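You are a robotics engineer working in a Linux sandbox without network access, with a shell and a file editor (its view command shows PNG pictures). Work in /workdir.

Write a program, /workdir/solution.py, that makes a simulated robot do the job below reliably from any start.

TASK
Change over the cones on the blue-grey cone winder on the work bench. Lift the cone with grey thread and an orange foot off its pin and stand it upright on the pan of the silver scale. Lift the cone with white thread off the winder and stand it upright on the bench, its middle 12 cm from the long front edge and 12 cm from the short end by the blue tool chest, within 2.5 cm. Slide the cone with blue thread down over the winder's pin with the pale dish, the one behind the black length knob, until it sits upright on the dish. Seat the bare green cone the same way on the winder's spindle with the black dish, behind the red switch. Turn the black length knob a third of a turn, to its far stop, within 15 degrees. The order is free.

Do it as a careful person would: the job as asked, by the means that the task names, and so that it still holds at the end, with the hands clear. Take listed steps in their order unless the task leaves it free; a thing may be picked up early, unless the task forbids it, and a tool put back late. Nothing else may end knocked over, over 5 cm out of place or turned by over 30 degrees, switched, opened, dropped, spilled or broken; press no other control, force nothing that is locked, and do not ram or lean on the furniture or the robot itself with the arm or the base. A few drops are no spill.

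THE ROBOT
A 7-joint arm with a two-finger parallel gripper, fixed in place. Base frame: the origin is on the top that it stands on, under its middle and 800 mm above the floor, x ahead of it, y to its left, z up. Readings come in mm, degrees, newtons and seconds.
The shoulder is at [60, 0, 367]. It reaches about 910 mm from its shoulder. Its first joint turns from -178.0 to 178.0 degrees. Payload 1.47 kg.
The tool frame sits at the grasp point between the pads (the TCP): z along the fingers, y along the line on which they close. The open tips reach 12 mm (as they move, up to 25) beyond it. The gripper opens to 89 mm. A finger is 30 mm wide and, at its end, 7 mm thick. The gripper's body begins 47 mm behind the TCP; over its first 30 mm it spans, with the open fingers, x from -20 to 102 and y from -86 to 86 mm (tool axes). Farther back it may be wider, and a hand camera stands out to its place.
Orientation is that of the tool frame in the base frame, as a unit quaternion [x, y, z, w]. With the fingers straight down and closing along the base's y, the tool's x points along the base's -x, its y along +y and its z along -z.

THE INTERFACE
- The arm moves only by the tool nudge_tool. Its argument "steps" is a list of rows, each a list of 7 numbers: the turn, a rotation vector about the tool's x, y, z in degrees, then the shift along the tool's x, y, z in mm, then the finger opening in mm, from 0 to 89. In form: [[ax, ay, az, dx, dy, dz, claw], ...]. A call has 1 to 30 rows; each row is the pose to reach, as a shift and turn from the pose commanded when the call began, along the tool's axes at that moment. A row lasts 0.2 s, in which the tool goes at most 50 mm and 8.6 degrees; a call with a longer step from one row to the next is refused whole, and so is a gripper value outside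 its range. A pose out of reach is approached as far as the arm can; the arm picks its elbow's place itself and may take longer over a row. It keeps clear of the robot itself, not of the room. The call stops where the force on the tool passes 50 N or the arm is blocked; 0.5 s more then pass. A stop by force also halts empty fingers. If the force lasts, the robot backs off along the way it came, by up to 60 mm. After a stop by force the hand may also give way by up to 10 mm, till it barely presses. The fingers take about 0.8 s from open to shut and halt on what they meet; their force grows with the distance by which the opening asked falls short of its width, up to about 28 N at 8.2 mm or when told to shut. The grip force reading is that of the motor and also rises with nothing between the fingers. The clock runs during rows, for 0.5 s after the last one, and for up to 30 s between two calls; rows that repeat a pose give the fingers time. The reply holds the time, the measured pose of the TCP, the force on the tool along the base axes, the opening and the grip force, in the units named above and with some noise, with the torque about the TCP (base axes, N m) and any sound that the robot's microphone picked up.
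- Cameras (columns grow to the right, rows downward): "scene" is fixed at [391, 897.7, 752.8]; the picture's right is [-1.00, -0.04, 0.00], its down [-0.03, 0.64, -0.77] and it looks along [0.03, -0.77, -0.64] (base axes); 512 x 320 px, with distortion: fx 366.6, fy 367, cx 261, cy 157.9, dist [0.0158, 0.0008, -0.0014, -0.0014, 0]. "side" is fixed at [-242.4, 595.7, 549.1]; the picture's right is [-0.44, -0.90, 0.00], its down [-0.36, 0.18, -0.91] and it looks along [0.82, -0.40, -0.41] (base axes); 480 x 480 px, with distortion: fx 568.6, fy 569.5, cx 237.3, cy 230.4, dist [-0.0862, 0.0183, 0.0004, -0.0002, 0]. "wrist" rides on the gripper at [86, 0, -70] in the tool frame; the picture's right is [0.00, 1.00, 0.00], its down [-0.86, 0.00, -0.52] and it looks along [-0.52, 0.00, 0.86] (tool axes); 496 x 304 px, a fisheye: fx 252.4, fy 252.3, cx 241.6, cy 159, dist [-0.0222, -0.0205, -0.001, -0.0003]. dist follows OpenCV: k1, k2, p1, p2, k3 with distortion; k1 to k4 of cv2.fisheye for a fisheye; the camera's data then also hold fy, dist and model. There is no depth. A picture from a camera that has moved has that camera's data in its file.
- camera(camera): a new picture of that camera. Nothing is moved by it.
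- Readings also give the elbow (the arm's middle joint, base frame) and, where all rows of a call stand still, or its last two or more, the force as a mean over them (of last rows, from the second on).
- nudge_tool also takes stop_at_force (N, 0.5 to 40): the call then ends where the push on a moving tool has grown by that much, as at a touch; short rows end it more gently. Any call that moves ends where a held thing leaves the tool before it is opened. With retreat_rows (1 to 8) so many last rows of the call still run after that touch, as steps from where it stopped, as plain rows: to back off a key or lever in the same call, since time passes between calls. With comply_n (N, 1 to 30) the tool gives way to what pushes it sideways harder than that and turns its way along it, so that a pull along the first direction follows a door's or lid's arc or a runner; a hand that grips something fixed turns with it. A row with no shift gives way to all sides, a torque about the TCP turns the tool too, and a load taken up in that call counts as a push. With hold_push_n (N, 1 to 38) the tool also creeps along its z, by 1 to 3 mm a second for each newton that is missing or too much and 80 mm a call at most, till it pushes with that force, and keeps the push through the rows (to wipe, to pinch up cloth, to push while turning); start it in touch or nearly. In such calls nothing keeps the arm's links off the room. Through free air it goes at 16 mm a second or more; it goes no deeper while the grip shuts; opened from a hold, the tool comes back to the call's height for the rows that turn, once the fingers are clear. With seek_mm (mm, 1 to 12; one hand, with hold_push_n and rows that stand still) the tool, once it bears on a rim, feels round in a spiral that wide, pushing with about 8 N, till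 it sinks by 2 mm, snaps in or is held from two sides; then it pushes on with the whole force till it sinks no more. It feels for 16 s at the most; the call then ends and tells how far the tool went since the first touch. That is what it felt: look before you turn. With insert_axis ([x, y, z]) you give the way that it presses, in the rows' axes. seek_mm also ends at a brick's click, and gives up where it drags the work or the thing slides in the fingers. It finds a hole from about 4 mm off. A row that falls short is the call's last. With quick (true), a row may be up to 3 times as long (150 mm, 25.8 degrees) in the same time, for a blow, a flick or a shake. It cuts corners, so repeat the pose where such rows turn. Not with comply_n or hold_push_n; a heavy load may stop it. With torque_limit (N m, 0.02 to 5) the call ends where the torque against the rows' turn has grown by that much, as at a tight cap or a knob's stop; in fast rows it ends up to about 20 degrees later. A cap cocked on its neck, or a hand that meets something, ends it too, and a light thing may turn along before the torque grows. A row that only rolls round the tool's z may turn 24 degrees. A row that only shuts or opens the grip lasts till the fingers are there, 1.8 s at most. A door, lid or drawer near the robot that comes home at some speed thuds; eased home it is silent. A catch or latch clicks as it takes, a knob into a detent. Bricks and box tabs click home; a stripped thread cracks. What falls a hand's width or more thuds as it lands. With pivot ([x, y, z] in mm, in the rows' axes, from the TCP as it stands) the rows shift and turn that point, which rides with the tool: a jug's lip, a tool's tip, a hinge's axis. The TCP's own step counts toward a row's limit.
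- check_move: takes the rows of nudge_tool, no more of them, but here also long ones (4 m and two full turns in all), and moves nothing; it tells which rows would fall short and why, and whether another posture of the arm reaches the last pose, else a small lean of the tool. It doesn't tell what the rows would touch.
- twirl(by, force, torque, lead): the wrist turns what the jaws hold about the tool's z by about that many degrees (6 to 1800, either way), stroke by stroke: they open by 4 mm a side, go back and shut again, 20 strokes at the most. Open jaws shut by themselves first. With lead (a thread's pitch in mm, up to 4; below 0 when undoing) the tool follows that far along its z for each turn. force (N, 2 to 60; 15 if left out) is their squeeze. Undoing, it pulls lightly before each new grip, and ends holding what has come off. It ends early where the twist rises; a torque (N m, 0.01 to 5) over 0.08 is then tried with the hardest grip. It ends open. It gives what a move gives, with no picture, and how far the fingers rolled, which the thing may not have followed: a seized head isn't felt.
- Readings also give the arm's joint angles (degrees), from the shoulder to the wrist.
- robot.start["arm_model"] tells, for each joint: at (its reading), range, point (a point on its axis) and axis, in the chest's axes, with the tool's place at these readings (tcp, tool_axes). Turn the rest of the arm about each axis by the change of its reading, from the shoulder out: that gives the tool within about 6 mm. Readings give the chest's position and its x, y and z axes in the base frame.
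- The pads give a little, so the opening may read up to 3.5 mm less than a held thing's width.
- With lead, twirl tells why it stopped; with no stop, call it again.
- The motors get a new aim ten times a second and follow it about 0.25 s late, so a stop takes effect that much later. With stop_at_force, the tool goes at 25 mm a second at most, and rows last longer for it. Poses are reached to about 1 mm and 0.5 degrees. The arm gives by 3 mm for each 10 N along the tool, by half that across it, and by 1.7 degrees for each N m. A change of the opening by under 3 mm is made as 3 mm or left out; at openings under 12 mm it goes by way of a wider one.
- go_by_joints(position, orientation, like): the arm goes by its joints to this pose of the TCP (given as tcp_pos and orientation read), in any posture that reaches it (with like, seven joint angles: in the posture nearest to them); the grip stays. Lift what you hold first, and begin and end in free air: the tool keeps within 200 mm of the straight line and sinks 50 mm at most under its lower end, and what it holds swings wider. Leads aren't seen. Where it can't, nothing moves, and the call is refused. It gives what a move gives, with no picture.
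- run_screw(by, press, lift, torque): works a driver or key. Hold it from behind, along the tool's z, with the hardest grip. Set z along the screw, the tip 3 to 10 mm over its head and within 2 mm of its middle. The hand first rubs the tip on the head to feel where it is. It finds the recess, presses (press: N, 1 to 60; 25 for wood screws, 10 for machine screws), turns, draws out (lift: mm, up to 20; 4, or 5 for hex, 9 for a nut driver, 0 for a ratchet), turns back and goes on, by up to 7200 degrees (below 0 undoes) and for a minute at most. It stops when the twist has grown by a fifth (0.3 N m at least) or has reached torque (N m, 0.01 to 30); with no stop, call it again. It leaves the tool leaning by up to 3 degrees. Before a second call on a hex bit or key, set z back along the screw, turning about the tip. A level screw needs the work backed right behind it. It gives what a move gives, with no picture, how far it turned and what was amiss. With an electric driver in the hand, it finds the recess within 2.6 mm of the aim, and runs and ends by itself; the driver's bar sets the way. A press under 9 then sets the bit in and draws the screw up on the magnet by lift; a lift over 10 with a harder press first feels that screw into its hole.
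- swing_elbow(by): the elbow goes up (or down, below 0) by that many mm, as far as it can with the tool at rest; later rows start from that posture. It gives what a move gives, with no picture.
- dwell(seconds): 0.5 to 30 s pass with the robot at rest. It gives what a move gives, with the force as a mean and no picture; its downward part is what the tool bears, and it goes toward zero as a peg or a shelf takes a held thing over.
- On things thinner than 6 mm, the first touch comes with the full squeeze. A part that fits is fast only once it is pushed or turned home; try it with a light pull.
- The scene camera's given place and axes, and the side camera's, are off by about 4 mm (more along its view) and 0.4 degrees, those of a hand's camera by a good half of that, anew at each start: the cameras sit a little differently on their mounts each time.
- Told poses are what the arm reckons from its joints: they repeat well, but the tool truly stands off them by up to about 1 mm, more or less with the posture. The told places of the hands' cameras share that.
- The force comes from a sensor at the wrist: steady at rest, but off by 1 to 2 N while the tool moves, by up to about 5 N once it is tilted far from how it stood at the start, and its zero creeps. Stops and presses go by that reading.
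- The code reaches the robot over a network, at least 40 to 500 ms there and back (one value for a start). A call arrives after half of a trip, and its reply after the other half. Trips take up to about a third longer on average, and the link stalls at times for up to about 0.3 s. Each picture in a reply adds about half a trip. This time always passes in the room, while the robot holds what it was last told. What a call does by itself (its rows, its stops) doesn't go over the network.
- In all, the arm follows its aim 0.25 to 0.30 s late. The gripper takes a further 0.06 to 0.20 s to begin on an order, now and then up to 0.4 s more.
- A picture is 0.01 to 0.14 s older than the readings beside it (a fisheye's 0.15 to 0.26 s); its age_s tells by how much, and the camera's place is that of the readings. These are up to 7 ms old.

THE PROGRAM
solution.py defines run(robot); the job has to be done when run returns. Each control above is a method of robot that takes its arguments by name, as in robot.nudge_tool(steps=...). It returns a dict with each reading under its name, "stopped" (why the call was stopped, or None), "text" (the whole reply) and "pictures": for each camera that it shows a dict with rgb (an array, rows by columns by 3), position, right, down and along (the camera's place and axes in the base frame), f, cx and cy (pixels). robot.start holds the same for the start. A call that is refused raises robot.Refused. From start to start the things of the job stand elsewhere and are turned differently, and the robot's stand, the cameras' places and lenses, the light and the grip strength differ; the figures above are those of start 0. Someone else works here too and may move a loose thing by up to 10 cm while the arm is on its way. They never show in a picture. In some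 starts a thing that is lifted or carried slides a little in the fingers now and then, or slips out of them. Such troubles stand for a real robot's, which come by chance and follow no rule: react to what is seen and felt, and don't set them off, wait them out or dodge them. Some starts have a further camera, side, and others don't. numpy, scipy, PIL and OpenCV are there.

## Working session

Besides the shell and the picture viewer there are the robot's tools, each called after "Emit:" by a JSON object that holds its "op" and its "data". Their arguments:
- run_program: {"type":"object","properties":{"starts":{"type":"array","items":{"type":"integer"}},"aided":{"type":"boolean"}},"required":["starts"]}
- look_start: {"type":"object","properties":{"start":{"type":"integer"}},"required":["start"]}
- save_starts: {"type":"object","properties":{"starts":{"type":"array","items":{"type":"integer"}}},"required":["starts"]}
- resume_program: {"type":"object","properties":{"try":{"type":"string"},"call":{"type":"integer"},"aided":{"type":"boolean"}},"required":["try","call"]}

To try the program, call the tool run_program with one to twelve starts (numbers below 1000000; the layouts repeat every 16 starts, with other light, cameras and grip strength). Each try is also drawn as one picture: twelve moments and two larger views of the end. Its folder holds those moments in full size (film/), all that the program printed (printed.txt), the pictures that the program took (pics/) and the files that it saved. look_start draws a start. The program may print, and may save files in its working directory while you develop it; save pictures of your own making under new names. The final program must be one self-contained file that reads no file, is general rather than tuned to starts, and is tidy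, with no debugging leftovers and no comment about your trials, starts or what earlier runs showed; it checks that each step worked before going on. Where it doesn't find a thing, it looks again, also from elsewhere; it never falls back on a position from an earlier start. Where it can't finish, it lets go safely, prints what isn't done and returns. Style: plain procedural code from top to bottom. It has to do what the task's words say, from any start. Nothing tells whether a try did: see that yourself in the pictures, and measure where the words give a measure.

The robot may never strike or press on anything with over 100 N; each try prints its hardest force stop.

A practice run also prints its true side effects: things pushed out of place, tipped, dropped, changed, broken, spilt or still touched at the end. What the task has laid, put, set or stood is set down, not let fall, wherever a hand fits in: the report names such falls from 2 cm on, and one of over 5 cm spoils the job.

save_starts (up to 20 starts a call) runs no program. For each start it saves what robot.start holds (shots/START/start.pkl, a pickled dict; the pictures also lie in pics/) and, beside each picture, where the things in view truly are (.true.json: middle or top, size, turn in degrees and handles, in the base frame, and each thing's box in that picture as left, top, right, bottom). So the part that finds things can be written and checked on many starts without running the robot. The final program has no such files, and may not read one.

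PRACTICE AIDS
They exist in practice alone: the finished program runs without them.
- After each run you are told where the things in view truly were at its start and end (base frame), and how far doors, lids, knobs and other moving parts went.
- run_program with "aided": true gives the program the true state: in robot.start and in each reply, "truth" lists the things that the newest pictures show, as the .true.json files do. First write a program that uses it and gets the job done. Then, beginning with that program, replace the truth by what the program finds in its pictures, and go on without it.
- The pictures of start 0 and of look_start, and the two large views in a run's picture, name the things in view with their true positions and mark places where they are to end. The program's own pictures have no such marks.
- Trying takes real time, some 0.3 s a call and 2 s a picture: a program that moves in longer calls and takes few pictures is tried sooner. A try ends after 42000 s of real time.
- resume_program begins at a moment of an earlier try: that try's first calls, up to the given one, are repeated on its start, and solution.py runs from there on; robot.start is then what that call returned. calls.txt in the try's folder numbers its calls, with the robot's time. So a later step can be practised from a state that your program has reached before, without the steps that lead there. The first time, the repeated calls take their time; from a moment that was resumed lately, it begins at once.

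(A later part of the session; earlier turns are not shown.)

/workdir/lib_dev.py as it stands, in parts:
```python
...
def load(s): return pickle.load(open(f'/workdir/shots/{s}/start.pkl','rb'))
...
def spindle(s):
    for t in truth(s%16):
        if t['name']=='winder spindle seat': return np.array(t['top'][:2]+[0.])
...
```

View /tmp/a.png

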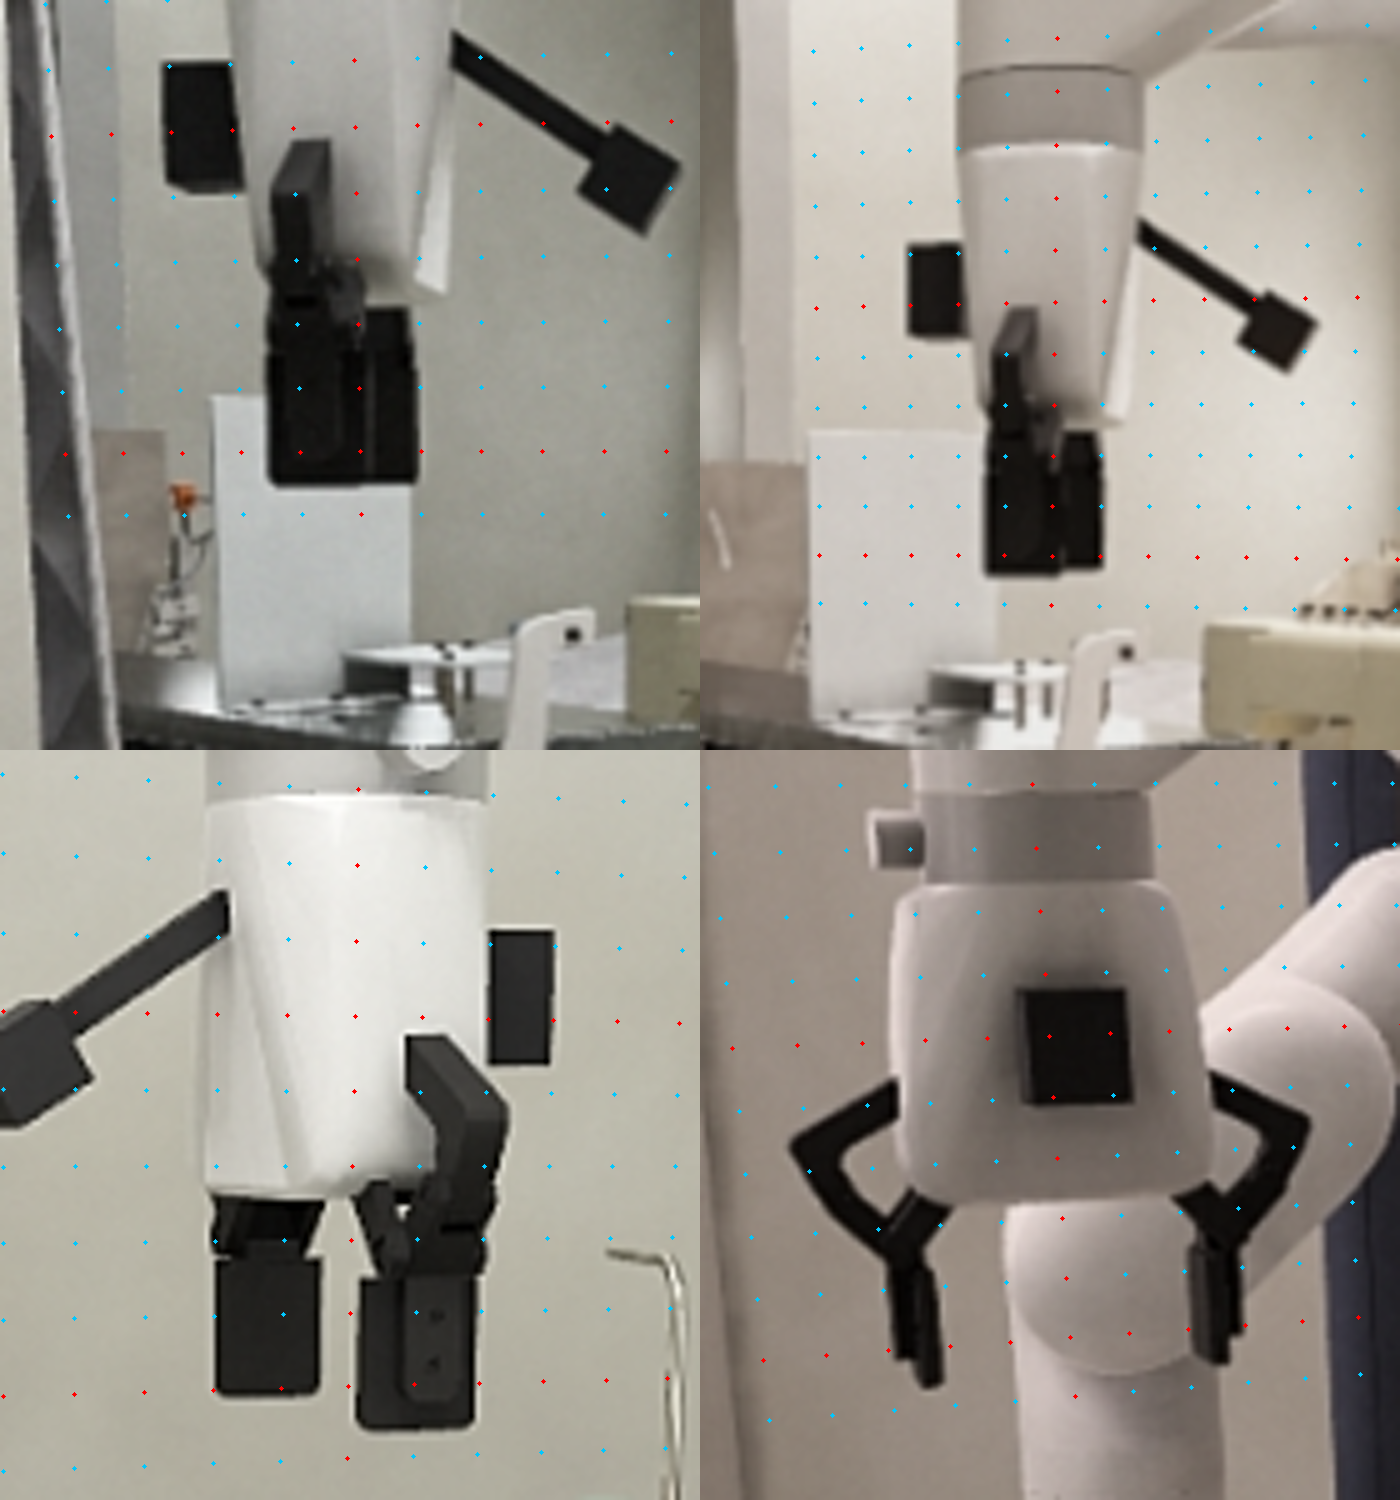

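```bash
cd /workdir; cat > core0.py <<'E'
import numpy as np, cv2, pickle
from scipy.spatial.transform import Rotation as Rot
np.set_printoptions(precision=1,suppress=True,linewidth=200)
S={}
def tool_axes(yaw,pitch):
    y,p=np.radians([yaw,pitch])
    z=np.array([np.cos(y)*np.cos(p),np.sin(y)*np.cos(p),-np.sin(p)]); s=np.array([-np.sin(y),np.cos(y),0])
    return np.column_stack([np.cross(s,z),s,z])
def rotm(v):
    return cv2.Rodrigues(np.asarray(v,float))[0]
def rotv(M):
    return Rot.from_matrix(M).as_rotvec()
def arm_pose(q):
    m=S['arm']; R=np.eye(3); t=np.array(S['chest'],float); pts=[];axes=[]
    for i in range(7):
        a=np.array(m['axis'][i]);a/=np.linalg.norm(a);p=np.array(m['point'][i])
        pts.append(R@p+t);axes.append(R@a)
        Ri=rotm(a*np.radians(q[i]-m['at'][i])); t=t+R@(p-Ri@p); R=R@Ri
    return R@m['tcp']+t,R@np.array(m['tool_axes']).T,np.array(pts),np.array(axes)
def solve_arm(p,R,q0,iters=60):
    q=np.array(q0,float); lo,hi=np.array(S['arm']['range']).T
    for it in range(iters):
        t,M,pts,ax=arm_pose(q)
        e=np.r_[p-t,300*rotv(R@M.T)]
        J=np.vstack([np.cross(ax,t-pts).T,300*ax.T])
        Ji=J.T@np.linalg.inv(J@J.T+(4+0.05*e@e)*np.eye(6))
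        pull=np.zeros(7); pull[2]=-0.3*np.radians(q[2])
        pull+=np.radians(np.maximum(lo+20-q,0)-np.maximum(q-hi+20,0))*.5
        if it>iters-12: pull*=0
        d=Ji@e+(np.eye(7)-Ji@J)@pull
        q=np.clip(q+np.degrees(d)*min(1,.4/max(abs(d).max(),1e-9)),lo+2,hi-2)
    return q,np.linalg.norm(e)
def seed(p,R):
    w=p-247*R[:,2]; az=np.degrees(np.arctan2(w[1],w[0]-60)); yaw=np.degrees(np.arctan2(-R[0,1],R[1,1]))
    return [az,0,0,90,0,70,np.clip(az-yaw-180,-165,165)]
def note(r):
    S['r']=r; S['p']=np.array(r['tcp_pos']); S['R']=Rot.from_quat(r['orientation']).as_matrix(); return r
def move(robot,path,claw=None,mm=30,deg=6,hold=0,**kw):
    if claw is not None: S['claw']=claw
    poses=[];p0,R0=S['p'],S['R']
    for p,R in path:
        p=np.array(p,float);v=rotv(R0.T@R)
        n=max(1,int(np.ceil(max(np.linalg.norm(p-p0)/mm,np.degrees(np.linalg.norm(v))/deg))))
        poses+=[(p0+(p-p0)*k/n,R0@rotm(v*k/n)) for k in range(1,n+1)]
        p0,R0=p,R
    poses+=[(p0,R0)]*hold
    for i in range(0,len(poses),30):
        rows=[[*np.degrees(rotv(S['R'].T@R)),*(S['R'].T@(p-S['p'])),S['claw']] for p,R in poses[i:i+30]]
        r=note(robot.nudge_tool(steps=[[round(float(x),3) for x in row] for row in rows],**kw))
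        print('move',np.array(p0),'->',S['p'],'rot err %.1f'%np.degrees(np.linalg.norm(rotv(S['R'].T@R0))),'F',r['force'],'w',r['gripper_width'],r['finger_force'],'q',r['joint angles'],'t',r['time_s'],r['stopped'])
        if r['stopped']: break
    return r
def grip(robot,w):
    return move(robot,[(S['p'],S['R'])],claw=w)
def jump(robot,p,R):
    q,e=solve_arm(np.array(p,float),R,seed(np.array(p,float),R))
    r=note(robot.go_by_joints(position=[float(x) for x in p],orientation=[float(x) for x in Rot.from_matrix(R).as_quat()],like=[float(x) for x in q]))
    print('jump',np.array(p),S['p'],q,'%.1f'%e,r['joint angles'],r['time_s'],r['stopped']); return r
def snap(robot,cam='wrist',tag=''):
    r=robot.camera(camera=cam); S.setdefault('shots',[]).append((tag,cam,r['pictures'][cam],r['tcp_pos'],r['orientation'],r.get('truth')))
    pickle.dump(S['shots'],open('shots.pkl','wb'))
    return r['pictures'][cam]
def begin(robot):
    S.clear(); S['arm']=robot.start.get('arm_model'); S['chest']=robot.start['chest position']; S['claw']=89; note(robot.start)
E
cat > ex1.py <<'E'
def run(robot):
    begin(robot)
    T=robot.start['truth']; T=T['things'] if isinstance(T,dict) else T
    sp=np.array([t for t in T if t['name']=='winder spindle seat'][0]['top']);sp[2]=0
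    RW=np.array([[-1,1,0],[-1,-1,0],[0,0,2**.5]])/2**.5
    W=lambda x,y,z: sp+RW@[x,y,z]
    r=jump(robot,W(0,-250,400),tool_axes(-15,80)); print(r['text']); snap(robot,tag='over')
    r=move(robot,[(W(-60,-200,330),tool_axes(-25,60))]); print(r['text'],list(r['pictures'])); snap(robot,tag='a')
    move(robot,[(W(-100,-130,300),tool_axes(-15,40))]); snap(robot,tag='b')
    move(robot,[(W(-130,-110,240),tool_axes(-15,35))]); snap(robot,tag='c')
    move(robot,[(W(-130,-130,300),tool_axes(-15,60))])
    move(robot,[(W(-185,-120,200),tool_axes(0,75))]); snap(robot,tag='knob')
    move(robot,[(W(-130,-130,330),tool_axes(-15,75))])
    R=tool_axes(-15,90)
    move(robot,[(W(0,-60,330),R),(W(0,0,290),R)],claw=70); snap(robot,tag='above grey')
    move(robot,[(W(0,0,222),R)],mm=15,stop_at_force=8); snap(robot,tag='at grey')
    r=grip(robot,0); print(r['text']); snap(robot,tag='held')
    for z in (240,270,300,330,360):
        move(robot,[(W(0,0,z),R)],mm=10,hold=3)
    snap(robot,tag='lifted'); snap(robot,'side'); snap(robot,'scene')
    move(robot,[(W(40,-130,360),R)]); snap(robot,tag='away');snap(robot,'side')
    move(robot,[(W(194.5,-276.5,360),R),(W(194.5,-276.5,175),R)]); snap(robot,tag='over pan')
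    r=move(robot,[(W(194.5,-276.5,145),R)],mm=2,stop_at_force=4); print(r['text'])
    grip(robot,70)
    move(robot,[(W(194.5,-276.5,300),R)]); snap(robot,tag='put')
    move(robot,[(W(30,-100,300),tool_axes(-15,60)),(W(20,-60,230),tool_axes(-15,45))]); snap(robot,tag='spindle')
    move(robot,[(W(10,-20,260),tool_axes(-15,80))]); snap(robot,tag='spindle2')
E
cat core0.py ex1.py > solution.py
python3 -c "
from lib_dev import *
from core0 import *
d=load(7);S['arm']=d['arm_model'];S['chest']=d['chest position']
print(arm_pose(d['joint angles'])[:2]); d2=load(11); print(arm_pose(d2['joint angles'])[:2],d2['tcp_pos'])
for s in (4,9,0):
  sp=spindle(s);W=lambda x,y,z: sp+RW@[x,y,z]
  for nm,P,yaws,pits in [('pin',W(-170,0,207),(-45,-30,-15,0),(30,40)),('pinup',W(-170,0,320),(-45,-30,-15,0),(30,45)),('goal',W(-214,-415,128),(-30,-15,0,15,30),(30,40)),('knob',W(-185,-120,100),(-90,-30,20),(90,80,70)),('spin',W(0,0,350),(-15,),(90,))]:
    for pi in pits:
      for y in yaws:
        R=tool_axes(y,pi);q,e=solve_arm(P,R,seed(P,R));print(s,nm,y,pi,q,round(e,1))
" | head -130
```

```text
(array([473. , 248.7, 447. ]), array([[-1.,  0.,  0.],
       [ 0.,  1., -0.],
       [-0., -0., -1.]]))
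(array([455. , -87.5, 387.9]), array([[-1., -0.,  0.],
       [-0.,  1., -0.],
       [-0., -0., -1.]])) [455.1, -87.4, 387.4]
4 pin -45 30 [ 33.1  68.   -0.   47.6 -66.2  67.8 -72.4] 0.0
4 pin -30 30 [ 29.5  55.3  -0.   70.1 -78.4  49.6 -67.3] 0.0
4 pin -15 30 [ 24.8  49.4  -0.   79.9 -93.7  33.7 -63. ] 0.0
4 pin 0 30 [  53.7   61.4  -38.5   91.3   27.2  -15.2 -161.5] 0.0
4 pin -45 40 [ 31.2  66.7  -0.   45.8 -54.8  65.5 -80.5] 0.0
4 pin -30 40 [ 27.8  54.7  -0.   67.7 -63.4  46.4 -80.4] 0.0
4 pin -15 40 [ 23.4  49.3  -0.1  77.8 -72.5  29.9 -82.9] 0.0
4 pin 0 40 [ 18.9  47.9  -1.   81.3 -80.1  13.7 -87.6] 0.0
4 pinup -45 30 [ 33.6  59.5  -0.   46.2 -62.8  72.5 -81.7] 0.0
4 pinup -30 30 [ 29.9  45.3  -0.   70.5 -70.8  52.5 -78.9] 0.0
4 pinup -15 30 [ 24.9  38.7  -0.   81.8 -80.4  34.3 -78.9] 0.0
4 pinup 0 30 [ 19.1  36.7  -0.1  85.1 -91.3  16.4 -78.9] 0.0
4 pinup -45 45 [ 31.1  64.6  -0.   31.1 -45.   76.2 -95.9] 0.0
4 pinup -30 45 [ 27.9  47.1  -0.   62.4 -47.9  53.8 -98.4] 0.0
4 pinup -15 45 [  24.1   40.3   -0.    75.4  -48.2   36.8 -108.2] 0.0
4 pinup 0 45 [  20.4   37.2   -0.1   83.1  -41.5   21.7 -125.9] 0.0
4 goal -30 30 [ 78.5  81.2 -33.2  41.  -25.   73.  -70.4] 27.5
4 goal -15 30 [ 65.6  70.9  -0.   53.8 -68.8  66.3 -62.3] 0.0
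4 goal 0 30 [ 62.3  60.1  -0.   73.4 -83.6  50.5 -56.3] 0.0
4 goal 15 30 [  58.1   54.6   -0.    82.8 -102.2   37.2  -49.7] 0.0
4 goal 30 30 [  86.2   69.5  -34.9   91.7   36.6  -22.3 -164.3] 0.0
4 goal -30 40 [ 71.9  78.2 -21.   38.1 -29.   73.1 -72.9] 19.6
4 goal -15 40 [ 63.3  67.8  -0.   55.3 -58.8  61.3 -69.4] 0.0
4 goal 0 40 [ 60.1  58.5  -0.   72.7 -70.7  44.7 -68.1] 0.0
4 goal 15 40 [ 55.9  53.9  -0.1  81.1 -84.9  30.2 -66.8] 0.0
4 goal 30 40 [  83.5   63.   -35.3   93.5   16.9  -10.4 -150.9] 0.0
4 knob -90 90 [ 28.2  75.1   0.1  34.9  -0.1  69.9 -61.7] 17.0
4 knob -30 90 [  28.2   75.1    0.1   34.9   -0.1   69.9 -121.8] 17.0
4 knob 20 90 [  27.2   75.1    3.    34.9   -3.1   69.9 -170.9] 17.0
4 knob -90 80 [ 32.3  76.1  -4.7  32.6  -3.6  76.  -58.1] 37.8
4 knob -30 80 [  30.7   73.7   -0.    39.2   -9.8   62.6 -115.2] 0.0
4 knob 20 80 [  24.    65.9    8.7   55.4  -12.1   49.5 -166. ] 0.0
4 knob -90 70 [ 36.3  77.6 -10.1  30.6  -5.8  81.4 -55.8] 57.9
4 knob -30 70 [  32.7   67.    -0.    53.7  -22.6   52.1 -104.5] 0.0
4 knob 20 70 [  23.5   58.6    7.2   73.1  -16.9   29.6 -160.5] 0.0
4 spin -15 90 [  12.5   30.1   -0.    72.2    0.    77.7 -152.5] 0.0
9 pin -45 30 [ 30.2  44.3  -0.   87.9 -75.2  60.  -55.8] 0.0
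9 pin -30 30 [ 26.3  37.7  -0.   98.9 -90.5  46.1 -52.4] 0.0
9 pin -15 30 [  21.4   34.    -0.   104.3 -110.2   33.2  -46.1] 0.0
9 pin 0 30 [  48.1   46.   -28.4  115.9   22.7  -31.9 -168. ] 0.0
9 pin -45 40 [ 27.6  42.2  -0.   87.4 -64.5  54.1 -65.1] 0.0
9 pin -30 40 [ 23.8  36.5  -0.   97.4 -76.5  39.5 -66. ] 0.0
9 pin -15 40 [ 18.8  33.6  -0.  102.2 -91.3  25.2 -65.3] 0.0
9 pin 0 40 [  48.6   41.1  -31.7  115.    13.4  -16.7 -162.3] 0.0
9 pinup -45 30 [ 30.7  33.8  -0.   87.6 -69.4  63.7 -67.3] 0.0
9 pinup -30 30 [ 26.5  26.2  -0.   99.7 -80.2  47.1 -67.2] 0.0
9 pinup -15 30 [ 20.7  21.9  -0.  105.9 -94.1  30.5 -65.5] 0.0
9 pinup 0 30 [  14.6   21.3   -0.   105.4 -114.5   13.9  -57.5] 0.0
9 pinup -45 45 [ 27.3  32.6  -0.   83.8 -51.4  59.5 -81.8] 0.0
9 pinup -30 45 [ 23.8  26.1  -0.   95.2 -55.8  43.6 -89.1] 0.0
9 pinup -15 45 [ 19.1  22.2  -0.  102.7 -58.3  27.8 -99.3] 0.0
9 pinup 0 45 [  14.4   20.9   -0.1  107.5  -53.5   12.5 -116.9] 0.0
9 goal -30 30 [ 70.2  60.7  -0.   71.1 -60.9  77.3 -48.8] 0.0
9 goal -15 30 [ 68.7  51.3  -0.   88.5 -73.8  63.6 -45.7] 0.0
9 goal 0 30 [ 65.7  44.8  -0.  100.4 -90.5  52.1 -41.2] 0.0
9 goal 15 30 [  61.6   40.6   -0.   107.6 -111.    42.4  -34.7] 0.0
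9 goal 30 30 [  87.9   56.7  -25.4  115.6   37.1  -38.5 -167.7] 0.0
9 goal -30 40 [ 67.4  55.7  -0.   75.4 -54.1  69.6 -52.9] 0.0
9 goal -15 40 [ 65.7  47.9  -0.   90.2 -65.9  55.9 -52.9] 0.0
9 goal 0 40 [ 62.6  42.4  -0.  100.2 -80.8  43.5 -51.5] 0.0
9 goal 15 40 [ 58.3  39.1  -0.  105.7 -99.3  32.1 -47.9] 0.0
9 goal 30 40 [  89.4   51.1  -29.6  117.1   30.1  -24.2 -164.4] 0.0
9 knob -90 90 [ 25.7  50.3   0.   80.9   0.   48.9 -64.3] 0.0
9 knob -30 90 [  25.7   50.3   -0.    80.9    0.    48.8 -124.3] 0.0
9 knob 20 90 [  17.    51.    11.8   80.7  -12.    49.5 -167.6] 0.0
9 knob -90 80 [ 28.4  54.3  -0.   72.9 -10.4  58.1 -55.7] 0.0
9 knob -30 80 [  27.8   47.1   -0.    88.3  -13.2   39.9 -112.4] 0.0
9 knob 20 80 [  16.3   45.5   11.1   94.   -16.1   32.  -163.6] 0.0
9 knob -90 70 [ 31.4  60.2  -0.   62.2 -18.2  69.3 -50.4] 0.0
9 knob -30 70 [ 29.4  45.5  -0.1  93.  -30.8  34.9 -96.1] 0.0
9 knob 20 70 [  19.    42.4    6.3  103.8  -20.9   14.8 -157.8] 0.0
9 spin -15 90 [   6.1   12.3    0.8   97.9   -0.2   69.8 -158.1] 0.0
0 pin -45 30 [ 27.2  57.   -0.   66.6 -71.9  60.1 -66. ] 0.0
0 pin -30 30 [ 23.2  48.8  -0.   81.  -85.7  44.1 -62.2] 0.0
0 pin -15 30 [  18.3   44.8   -0.    87.1 -103.3   29.2  -56.7] 0.0
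0 pin 0 30 [  42.3   54.3  -29.5   99.    17.9  -23.3 -164.1] 0.0
0 pin -45 40 [ 25.1  55.6  -0.   65.2 -59.8  56.4 -75.7] 0.0
0 pin -30 40 [ 21.4  48.2  -0.   78.9 -69.4  39.7 -77.2] 0.0
0 pin -15 40 [ 16.6  44.7  -0.1  85.4 -80.1  24.  -79.3] 0.0
0 pin 0 40 [  38.6   49.   -28.9   97.4   -1.9   -9.1 -150. ] 0.0
0 pinup -45 30 [ 27.6  47.5  -0.   66.2 -66.8  64.  -76.3] 0.0
0 pinup -30 30 [ 23.5  38.3  -0.   81.9 -76.   45.8 -75.7] 0.0
0 pinup -15 30 [ 18.   33.7  -0.   89.4 -87.1  28.2 -75.2] 0.0
0 pinup 0 30 [  48.1   41.2  -38.   102.     9.9  -12.4 -160.3] 0.0
0 pinup -45 45 [ 24.9  48.3  -0.   59.2 -47.8  63.6 -91.2] 0.0
0 pinup -30 45 [ 21.6  39.4  -0.   75.4 -50.4  46.  -98.2] 0.0
0 pinup -15 45 [  17.6   34.7   -0.    84.9  -49.9   29.8 -109.9] 0.0
0 pinup 0 45 [  14.1   32.8   -0.3   91.   -39.2   15.4 -131.8] 0.0
0 goal -30 30 [ 64.3  67.2  -0.   59.6 -63.   75.6 -55.5] 0.0
0 goal -15 30 [ 62.2  56.3  -0.   79.8 -76.1  60.4 -51. ] 0.0
0 goal 0 30 [ 58.8  49.6  -0.   91.9 -93.1  47.8 -45.9] 0.0
0 goal 15 30 [  54.4   45.7   -0.    98.2 -114.1   37.   -38.4] 0.0
0 goal 30 30 [  77.7   59.5  -25.1  107.3   27.9  -35.5 -166.2] 0.0
0 goal -30 40 [ 61.7  62.6  -0.   63.6 -55.2  68.8 -59.9] 0.0
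0 goal -15 40 [ 59.5  53.4  -0.   80.7 -66.6  53.5 -59.3] 0.0
0 goal 0 40 [ 56.   47.8  -0.   91.1 -81.1  40.  -57.9] 0.0
0 goal 15 40 [ 51.6  44.9  -0.1  96.  -99.   27.5 -54.4] 0.0
0 goal 30 40 [  77.4   53.9  -27.1  108.2   20.   -21.7 -162.5] 0.0
0 knob -90 90 [ 23.2  67.8   0.   48.5   0.   63.7 -66.8] 0.0
0 knob -30 90 [  23.2   67.8    0.    48.5    0.    63.7 -126.8] 0.0
0 knob 20 90 [  18.3   68.3   10.9   48.3  -11.3   64.2 -172.6] 0.0
0 knob -90 80 [ 27.2  83.8  -6.6  18.6  -2.4  82.1 -63.3] 2.9
0 knob -30 80 [  25.4   60.7   -0.    63.3  -10.6   50.7 -118.3] 0.0
0 knob 20 80 [  14.7   58.    12.9   71.   -16.4   42.7 -168.1] 0.0
0 knob -90 70 [ 31.6  75.9  -8.6  34.   -8.6  80.  -59.1] 25.6
0 knob -30 70 [  27.1   57.2   -0.1   72.   -25.1   42.4 -105.5] 0.0
0 knob 20 70 [  13.8   53.1   11.5   84.4  -21.9   24.4 -162.4] 0.0
0 spin -15 90 [   4.8   27.4    1.6   76.4   -0.8   76.2 -158.5] 0.0
```

Emit:
{"op": "run_program", "data": {"starts": [7], "aided": true}}

```text
start 7: the program crashed; ended at 2 s after 2 calls; force stops 0; side effects: none; picture: runs/002_start7/film.png
truly, at the start (base frame, mm): wound bobbin cone middle [629.0, 99.0, 169.0], turned -135.0 degrees; bench scale pan top [296.0, 157.0, 18.0], turned -135.0 degrees; thread cone middle [727.0, 170.0, 162.0], turned 43.0 degrees; work bench top top [120.0, 21.0, 0.0], turned -135.0 degrees; thread cone middle [467.0, 382.0, 84.0], turned -135.0 degrees; winder supply pin top [750.0, 219.0, 79.0], turned -135.0 degrees; empty cone middle [348.0, 331.0, 84.0], turned -151.0 degrees; winder spindle seat top [629.0, 99.0, 85.0], turned -135.0 degrees; winder length dial middle [675.0, 315.0, 88.0], turned to 0.0 degrees (shut 0.0, open 120.0); winder switch middle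 [527.0, 166.0, 88.0], turned to 0.0 degrees (shut 0.0, open 60.0); winder spindle middle [629.0, 99.0, 98.0], turned to 0.0 degrees (shut 0.0, open 360.0)
truly, at the end (base frame, mm): wound bobbin cone middle [629.0, 99.0, 169.0], turned -135.0 degrees; bench scale pan top [296.0, 157.0, 18.0], turned -135.0 degrees; thread cone middle [727.0, 170.0, 162.0], turned 43.0 degrees; work bench top top [120.0, 21.0, 0.0], turned -135.0 degrees; thread cone middle [467.0, 382.0, 84.0], turned -135.0 degrees; winder supply pin top [750.0, 219.0, 79.0], turned -135.0 degrees; empty cone middle [348.0, 331.0, 84.0], turned -151.0 degrees; winder spindle seat top [629.0, 99.0, 85.0], turned -135.0 degrees; winder length dial middle [675.0, 315.0, 88.0], turned to 0.0 degrees (shut 0.0, open 120.0); winder switch middle [527.0, 166.0, 88.0], turned to 0.0 degrees (shut 0.0, open 60.0); winder spindle middle [629.0, 99.0, 98.0], turned to 0.0 degrees (shut 0.0, open 360.0); bench scale middle [283.0, 170.0, 9.0], turned -135.0 degrees; gauge plunger middle [290.0, -78.0, 183.0], slid to 49.8 (shut 0.0, open 50.0)
truly, parts that move: winder length dial turns from 0 (shut) to 120 (open) degrees: 0 at the start, 0 to 0 on the way, 0 at the end; winder switch turns from 0 (shut) to 60 (open) degrees: 0 at the start, 0 to 0 on the way, 0 at the end; winder spindle turns from 0 (shut) to 360 (open) degrees: 0 at the start, 0 to 0 on the way, 0 at the end; gauge plunger slides from 0 (shut) to 50 (open) mm: 49.8 at the start, 49.8 to 49.8 on the way, 49.8 at the end
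jump [452.2 275.8 400. ] [452.1 276.3 399.8] [  38.7   -4.9   -0.   112.1   -8.7   67.  -123.3] 0.0 [28.1, -4.8, 10.2, 112.0, -7.7, 67.0, -124.1] 1.4 None
time_s: 1.4
tcp_pos: [452.1, 276.3, 399.8]
orientation: [0.13, 0.988, -0.011, 0.086]
force: [0.1, 0.1, -0.2]
ft_torque: [-0.02, 0.02, 0.01]
gripper_width: 88.8
finger_force: 0.1
joint angles: [28.1, -4.8, 10.2, 112.0, -7.7, 67.0, -124.1]
elbow: [79.1, 20.9, 663.0]
chest position: [-0.1, 0.2, 367.0]
chest axes: [[1.0, 0.0, 0.0], [0.0, 1.0, 0.0], [0.0, 0.0, 1.0]]
Traceback (most recent call last):
  File "solution.py", line 71, in run
    r=jump(robot,W(0,-250,400),tool_axes(-15,80)); print(r['text']); snap(robot,tag='over')
                                                                     ~~~~^^^^^^^^^^^^^^^^^^
  File "solution.py", line 60, in snap
    r=robot.camera(camera=cam); S.setdefault('shots',[]).append((tag,cam,r['pictures'][cam],r['tcp_pos'],r['orientation'],r.get('truth')))
                                                                                            ~^^^^^^^^^^^
KeyError: 'tcp_pos'
```

```bash
cd /workdir; sed -i "s/r\['tcp_pos'\],r\['orientation'\],r.get('truth')/S['r']['tcp_pos'],S['r']['orientation'],r.get('truth')/" core0.py; cat core0.py ex1.py > solution.py
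```

```text
(no output)
```

Emit:
{"op": "run_program", "data": {"starts": [7], "aided": true}}

```text
start 7: the program ran to its end; ended at 47 s after 39 calls; force stops 0; side effects: none; picture: runs/003_start7/film.png
truly, at the start (base frame, mm): wound bobbin cone middle [629.0, 99.0, 169.0], turned -135.0 degrees; bench scale pan top [296.0, 157.0, 18.0], turned -135.0 degrees; thread cone middle [727.0, 170.0, 162.0], turned 43.0 degrees; work bench top top [120.0, 21.0, 0.0], turned -135.0 degrees; thread cone middle [467.0, 382.0, 84.0], turned -135.0 degrees; winder supply pin top [750.0, 219.0, 79.0], turned -135.0 degrees; empty cone middle [348.0, 331.0, 84.0], turned -151.0 degrees; winder spindle seat top [629.0, 99.0, 85.0], turned -135.0 degrees; winder length dial middle [675.0, 315.0, 88.0], turned to 0.0 degrees (shut 0.0, open 120.0); winder switch middle [527.0, 166.0, 88.0], turned to 0.0 degrees (shut 0.0, open 60.0); winder spindle middle [629.0, 99.0, 98.0], turned to 0.0 degrees (shut 0.0, open 360.0)
truly, at the end (base frame, mm): wound bobbin cone middle [295.0, 157.0, 102.0], turned -134.0 degrees; bench scale pan top [296.0, 157.0, 18.0], turned -135.0 degrees; thread cone middle [727.0, 170.0, 162.0], turned 43.0 degrees; work bench top top [120.0, 21.0, 0.0], turned -135.0 degrees; thread cone middle [467.0, 382.0, 84.0], turned -135.0 degrees; winder supply pin top [750.0, 219.0, 79.0], turned -135.0 degrees; empty cone middle [348.0, 331.0, 84.0], turned -151.0 degrees; winder spindle seat top [629.0, 99.0, 85.0], turned -135.0 degrees; winder length dial middle [675.0, 315.0, 88.0], turned to 0.0 degrees (shut 0.0, open 120.0); winder spindle middle [629.0, 99.0, 98.0], turned to 0.5 degrees (shut 0.0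, open 360.0); winder switch middle [527.0, 166.0, 88.0], turned to 0.0 degrees (shut 0.0, open 60.0); cone winder cord middle [609.0, -77.0, 9.0]; winder plug middle [600.0, -175.0, 70.0], turned -135.0 degrees; gauge plunger middle [290.0, -78.0, 183.0], slid to 49.8 (shut 0.0, open 50.0); cross screwdriver middle [742.0, 389.0, 15.0], turned -45.0 degrees; bench power switch middle [544.0, -276.0, 144.0], turned to 90.0 degrees (shut 0.0, open 90.0)
truly, parts that move: winder length dial turns from 0 (shut) to 120 (open) degrees: 0 at the start, 0 to 0 on the way, 0 at the end; winder switch turns from 0 (shut) to 60 (open) degrees: 0 at the start, 0 to 0 on the way, 0 at the end; winder spindle turns from 0 (shut) to 360 (open) degrees: 0 at the start, 0 to 0.5 on the way, 0.5 at the end; gauge plunger slides from 0 (shut) to 50 (open) mm: 49.8 at the start, 49.8 to 49.8 on the way, 49.8 at the end; bench power switch turns from 0 (shut) to 90 (open) degrees: 90 at the start, 90 to 90 on the way, 90 at the end; thickness gauge needle turns from -5 (shut) to 305 (open) degrees: 298.8 at the start, 298.8 to 298.8 on the way, 298.8 at the end; bench scale tare button slides from 0 (shut) to 2 (open) mm: -0 at the start, -0 to -0 on the way, -0 at the end
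 99. 240.] -> [629.   98.8 241.4] rot err 0.4 F [-0.3, -0.7, 1.6] w 50.4 26.2 q [-7.9, 26.4, 20.9, 98.1, -10.7, 57.1, -148.5] t 21.7 None
move [629.  99. 270.] -> [628.2  98.6 268.6] rot err 0.4 F [-0.1, 0.0, -1.4] w 50.4 26.5 q [-7.8, 24.8, 21.2, 95.6, -10.2, 61.6, -148.2] t 23.6 None
move [629.  99. 300.] -> [629.1  99.2 300.4] rot err 0.3 F [-0.1, -0.1, -1.5] w 50.4 26.6 q [-8.2, 23.1, 21.8, 92.8, -9.0, 65.6, -149.5] t 25.7 None
move [629.  99. 330.] -> [629.   99.2 330.1] rot err 0.5 F [-0.1, 0.1, -1.5] w 50.4 26.3 q [-8.0, 22.6, 22.1, 88.6, -8.7, 71.0, -149.7] t 27.6 None
move [629.  99. 360.] -> [629.   98.7 359.5] rot err 0.4 F [0.0, 0.1, -1.3] w 50.4 26.7 q [-7.8, 21.6, 22.2, 85.2, -8.5, 74.9, -149.5] t 29.6 None
move [508.8 162.6 360. ] -> [508.5 162.5 359.8] rot err 0.4 F [-0.1, 0.1, -1.3] w 50.4 26.4 q [-6.4, 0.0, 26.3, 111.6, 0.1, 68.0, -145.2] t 31.9 None
move [296. 157. 175.] -> [295.8 157.2 175.3] rot err 0.2 F [0.0, 0.0, -1.0] w 50.4 27.1 q [4.6, -22.9, 33.2, 164.6, 21.0, 36.8, -146.5] t 36.1 None
move [296. 157. 145.] -> [296.6 157.6 174.5] rot err 0.2 F [-0.7, 0.0, 0.6] w 50.4 26.7 q [4.6, -22.5, 33.0, 164.6, 21.0, 36.3, -146.6] t 37.8 stopped in row 3: the force on the tool changed by as much as was asked; the commanded pose now lies on the row's line, as far along as the tool got
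time_s: 37.8
tcp_pos: [296.6, 157.6, 174.5]
orientation: [0.13, 0.992, 0.001, -0.001]
force: [-0.7, 0.0, 0.6]
ft_torque: [0.07, -0.08, 0.02]
gripper_width: 50.4
finger_force: 26.7
joint angles: [4.6, -22.5, 33.0, 164.6, 21.0, 36.3, -146.6]
elbow: [-13.0, 22.9, 655.1]
joints allow a turn about the tool's z of: [130.0, -40.0]
chest position: [-0.1, 0.2, 367.0]
chest axes: [[1.0, 0.0, 0.0], [0.0, 1.0, 0.0], [0.0, 0.0, 1.0]]
stopped in row 3: the force on the tool changed by as much as was asked; the commanded pose now lies on the row's line, as far along as the tool got
move [296.6 157.6 174.5] -> [295.9 157.9 174.5] rot err 0.0 F [-0.5, -0.1, 0.0] w 69.6 0.0 q [4.8, -22.6, 33.1, 164.7, 21.1, 36.4, -146.5] t 39.1 None
move [296. 157. 300.] -> [295.6 156.8 300.5] rot err 0.2 F [-0.2, -0.1, -0.1] w 69.6 0.0 q [6.0, -40.4, 24.8, 153.1, 17.2, 65.7, -147.0] t 40.8 None
move [572.4 127.3 230. ] -> [573.2 125.8 229. ] rot err 0.4 F [-0.2, -0.1, -0.6] w 69.6 0.0 q [-30.9, 11.8, 48.9, 133.9, -98.3, 29.4, -62.5] t 44.1 None
move [607.8 106.1 260. ] -> [606.8 107.  260.5] rot err 0.3 F [0.0, -0.1, 0.0] w 69.6 0.1 q [-39.9, 26.1, 58.7, 110.7, -35.6, 51.4, -129.2] t 46.2 None
```

```bash
cd /workdir; ls runs/003_start7 runs/003_start7/pics | tr '\n' ' '; grep -E "^(move|jump)" runs/003_start7/printed.txt | head -12; cat >> lib_dev.py <<'E'
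def shots(run): return pickle.load(open(glob.glob(f'/workdir/runs/{run}_*/shots.pkl')[0],'rb'))
def montage(ims,cols,path,k=1,labels=None):
    ims=[cv2.resize(i,None,fx=k,fy=k,interpolation=cv2.INTER_CUBIC if k>1 else cv2.INTER_AREA) if k!=1 else i.copy() for i in ims]
    h=max(i.shape[0] for i in ims);w=max(i.shape[1] for i in ims);rows=-(-len(ims)//cols)
    m=np.zeros((rows*h,cols*w,3),np.uint8)
    for n,i in enumerate(ims):
        if i.ndim==2: i=np.dstack([i]*3)
        y,x=n//cols*h,n%cols*w; m[y:y+i.shape[0],x:x+i.shape[1]]=i
        if labels: cv2.putText(m,str(labels[n]),(x+4,y+14),0,.5,(255,0,255),1,cv2.LINE_AA)
    cv2.imwrite(path,m[...,::-1])
E
python3 -c "
from lib_dev import *
s=[x for x in shots('003') if x[1]=='wrist']
montage([x[2]['rgb'] for x in s],3,'/tmp/a.png',1,[x[0] for x in s])"
```

```text
runs/003_start7: calls.txt film film.png pics printed.txt shots.pkl solution.py  runs/003_start7/pics: 000_scene.json 000_scene.png 000_side.json 000_side.png 000_wrist.json 000_wrist.png 002_wrist.json 002_wrist.png 004_wrist.json 004_wrist.png 006_wrist.json 006_wrist.png 009_wrist.json 009_wrist.png 012_wrist.json 012_wrist.png 016_wrist.json 016_wrist.png 019_wrist.json 019_wrist.png 021_wrist.json 021_wrist.png 029_wrist.json 029_wrist.png 030_side.json 030_side.png 031_scene.json 031_scene.png 033_wrist.json 033_wrist.png 034_side.json 034_side.png 037_wrist.json 037_wrist.png 041_wrist.json 041_wrist.png 044_wrist.json 044_wrist.png 046_wrist.json 046_wrist.png jump [452.2 275.8 400. ] [452.1 276.3 399.8] [  38.7   -4.9   -0.   112.1   -8.7   67.  -123.3] 0.0 [28.1, -4.8, 10.2, 112.0, -7.7, 67.0, -124.1] 1.4 None
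move [530.  282.8 330. ] -> [530.6 282.7 329.9] rot err 0.2 F [-0.1, 0.2, -0.1] w 88.8 0.0 q [28.9, 6.8, 11.4, 114.4, -37.3, 51.6, -93.0] t 3.0 None
move [607.8 261.6 300. ] -> [607.8 261.5 300.5] rot err 0.4 F [0.1, 0.0, -0.2] w 88.8 0.1 q [28.7, 13.6, 4.9, 116.8, -75.2, 37.1, -73.4] t 4.7 None
move [643.1 268.7 240. ] -> [642.5 268.4 239. ] rot err 0.2 F [0.1, 0.4, -0.5] w 88.8 0.1 q [30.9, 25.9, 2.3, 110.4, -90.7, 38.5, -57.5] t 6.3 None
move [629.  282.8 300. ] -> [629.4 282.9 300.1] rot err 0.3 F [0.3, 0.2, -0.2] w 88.8 0.1 q [18.6, 21.2, 15.0, 102.2, -41.3, 43.0, -105.8] t 8.3 None
move [675.  314.7 200. ] -> [674.3 314.4 200.6] rot err 0.2 F [0.0, -0.2, -0.3] w 88.8 0.1 q [12.9, 43.9, 21.9, 81.4, -30.6, 47.1, -133.7] t 9.9 None
move [629.  282.8 330. ] -> [629.  281.9 329.8] rot err 0.4 F [0.0, 0.0, -0.1] w 88.8 0.0 q [11.2, 25.7, 23.2, 87.6, -23.9, 59.7, -123.3] t 11.9 None
move [629.  99. 290.] -> [628.8  99.3 290.3] rot err 0.5 F [-0.2, 0.0, 0.0] w 70.1 0.1 q [-7.7, 23.9, 21.3, 93.1, -9.3, 65.1, -149.1] t 14.2 None
move [629.  99. 222.] -> [629.4  99.2 221.7] rot err 0.3 F [-0.1, -0.2, 0.0] w 70.1 0.1 q [-7.2, 28.1, 20.2, 98.8, -11.8, 55.1, -147.4] t 17.8 None
move [629.4  99.2 221.7] -> [629.4  99.1 221.9] rot err 0.3 F [0.0, 0.1, -0.2] w 50.9 27.5 q [-7.2, 28.1, 20.2, 98.8, -11.8, 55.1, -147.1] t 19.9 None
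move [629.  99. 240.] -> [629.   98.8 241.4] rot err 0.4 F [-0.3, -0.7, 1.6] w 50.4 26.2 q [-7.9, 26.4, 20.9, 98.1, -10.7, 57.1, -148.5] t 21.7 None
move [629.  99. 270.] -> [628.2  98.6 268.6] rot err 0.4 F [-0.1, 0.0, -1.4] w 50.4 26.5 q [-7.8, 24.8, 21.2, 95.6, -10.2, 61.6, -148.2] t 23.6 None
```

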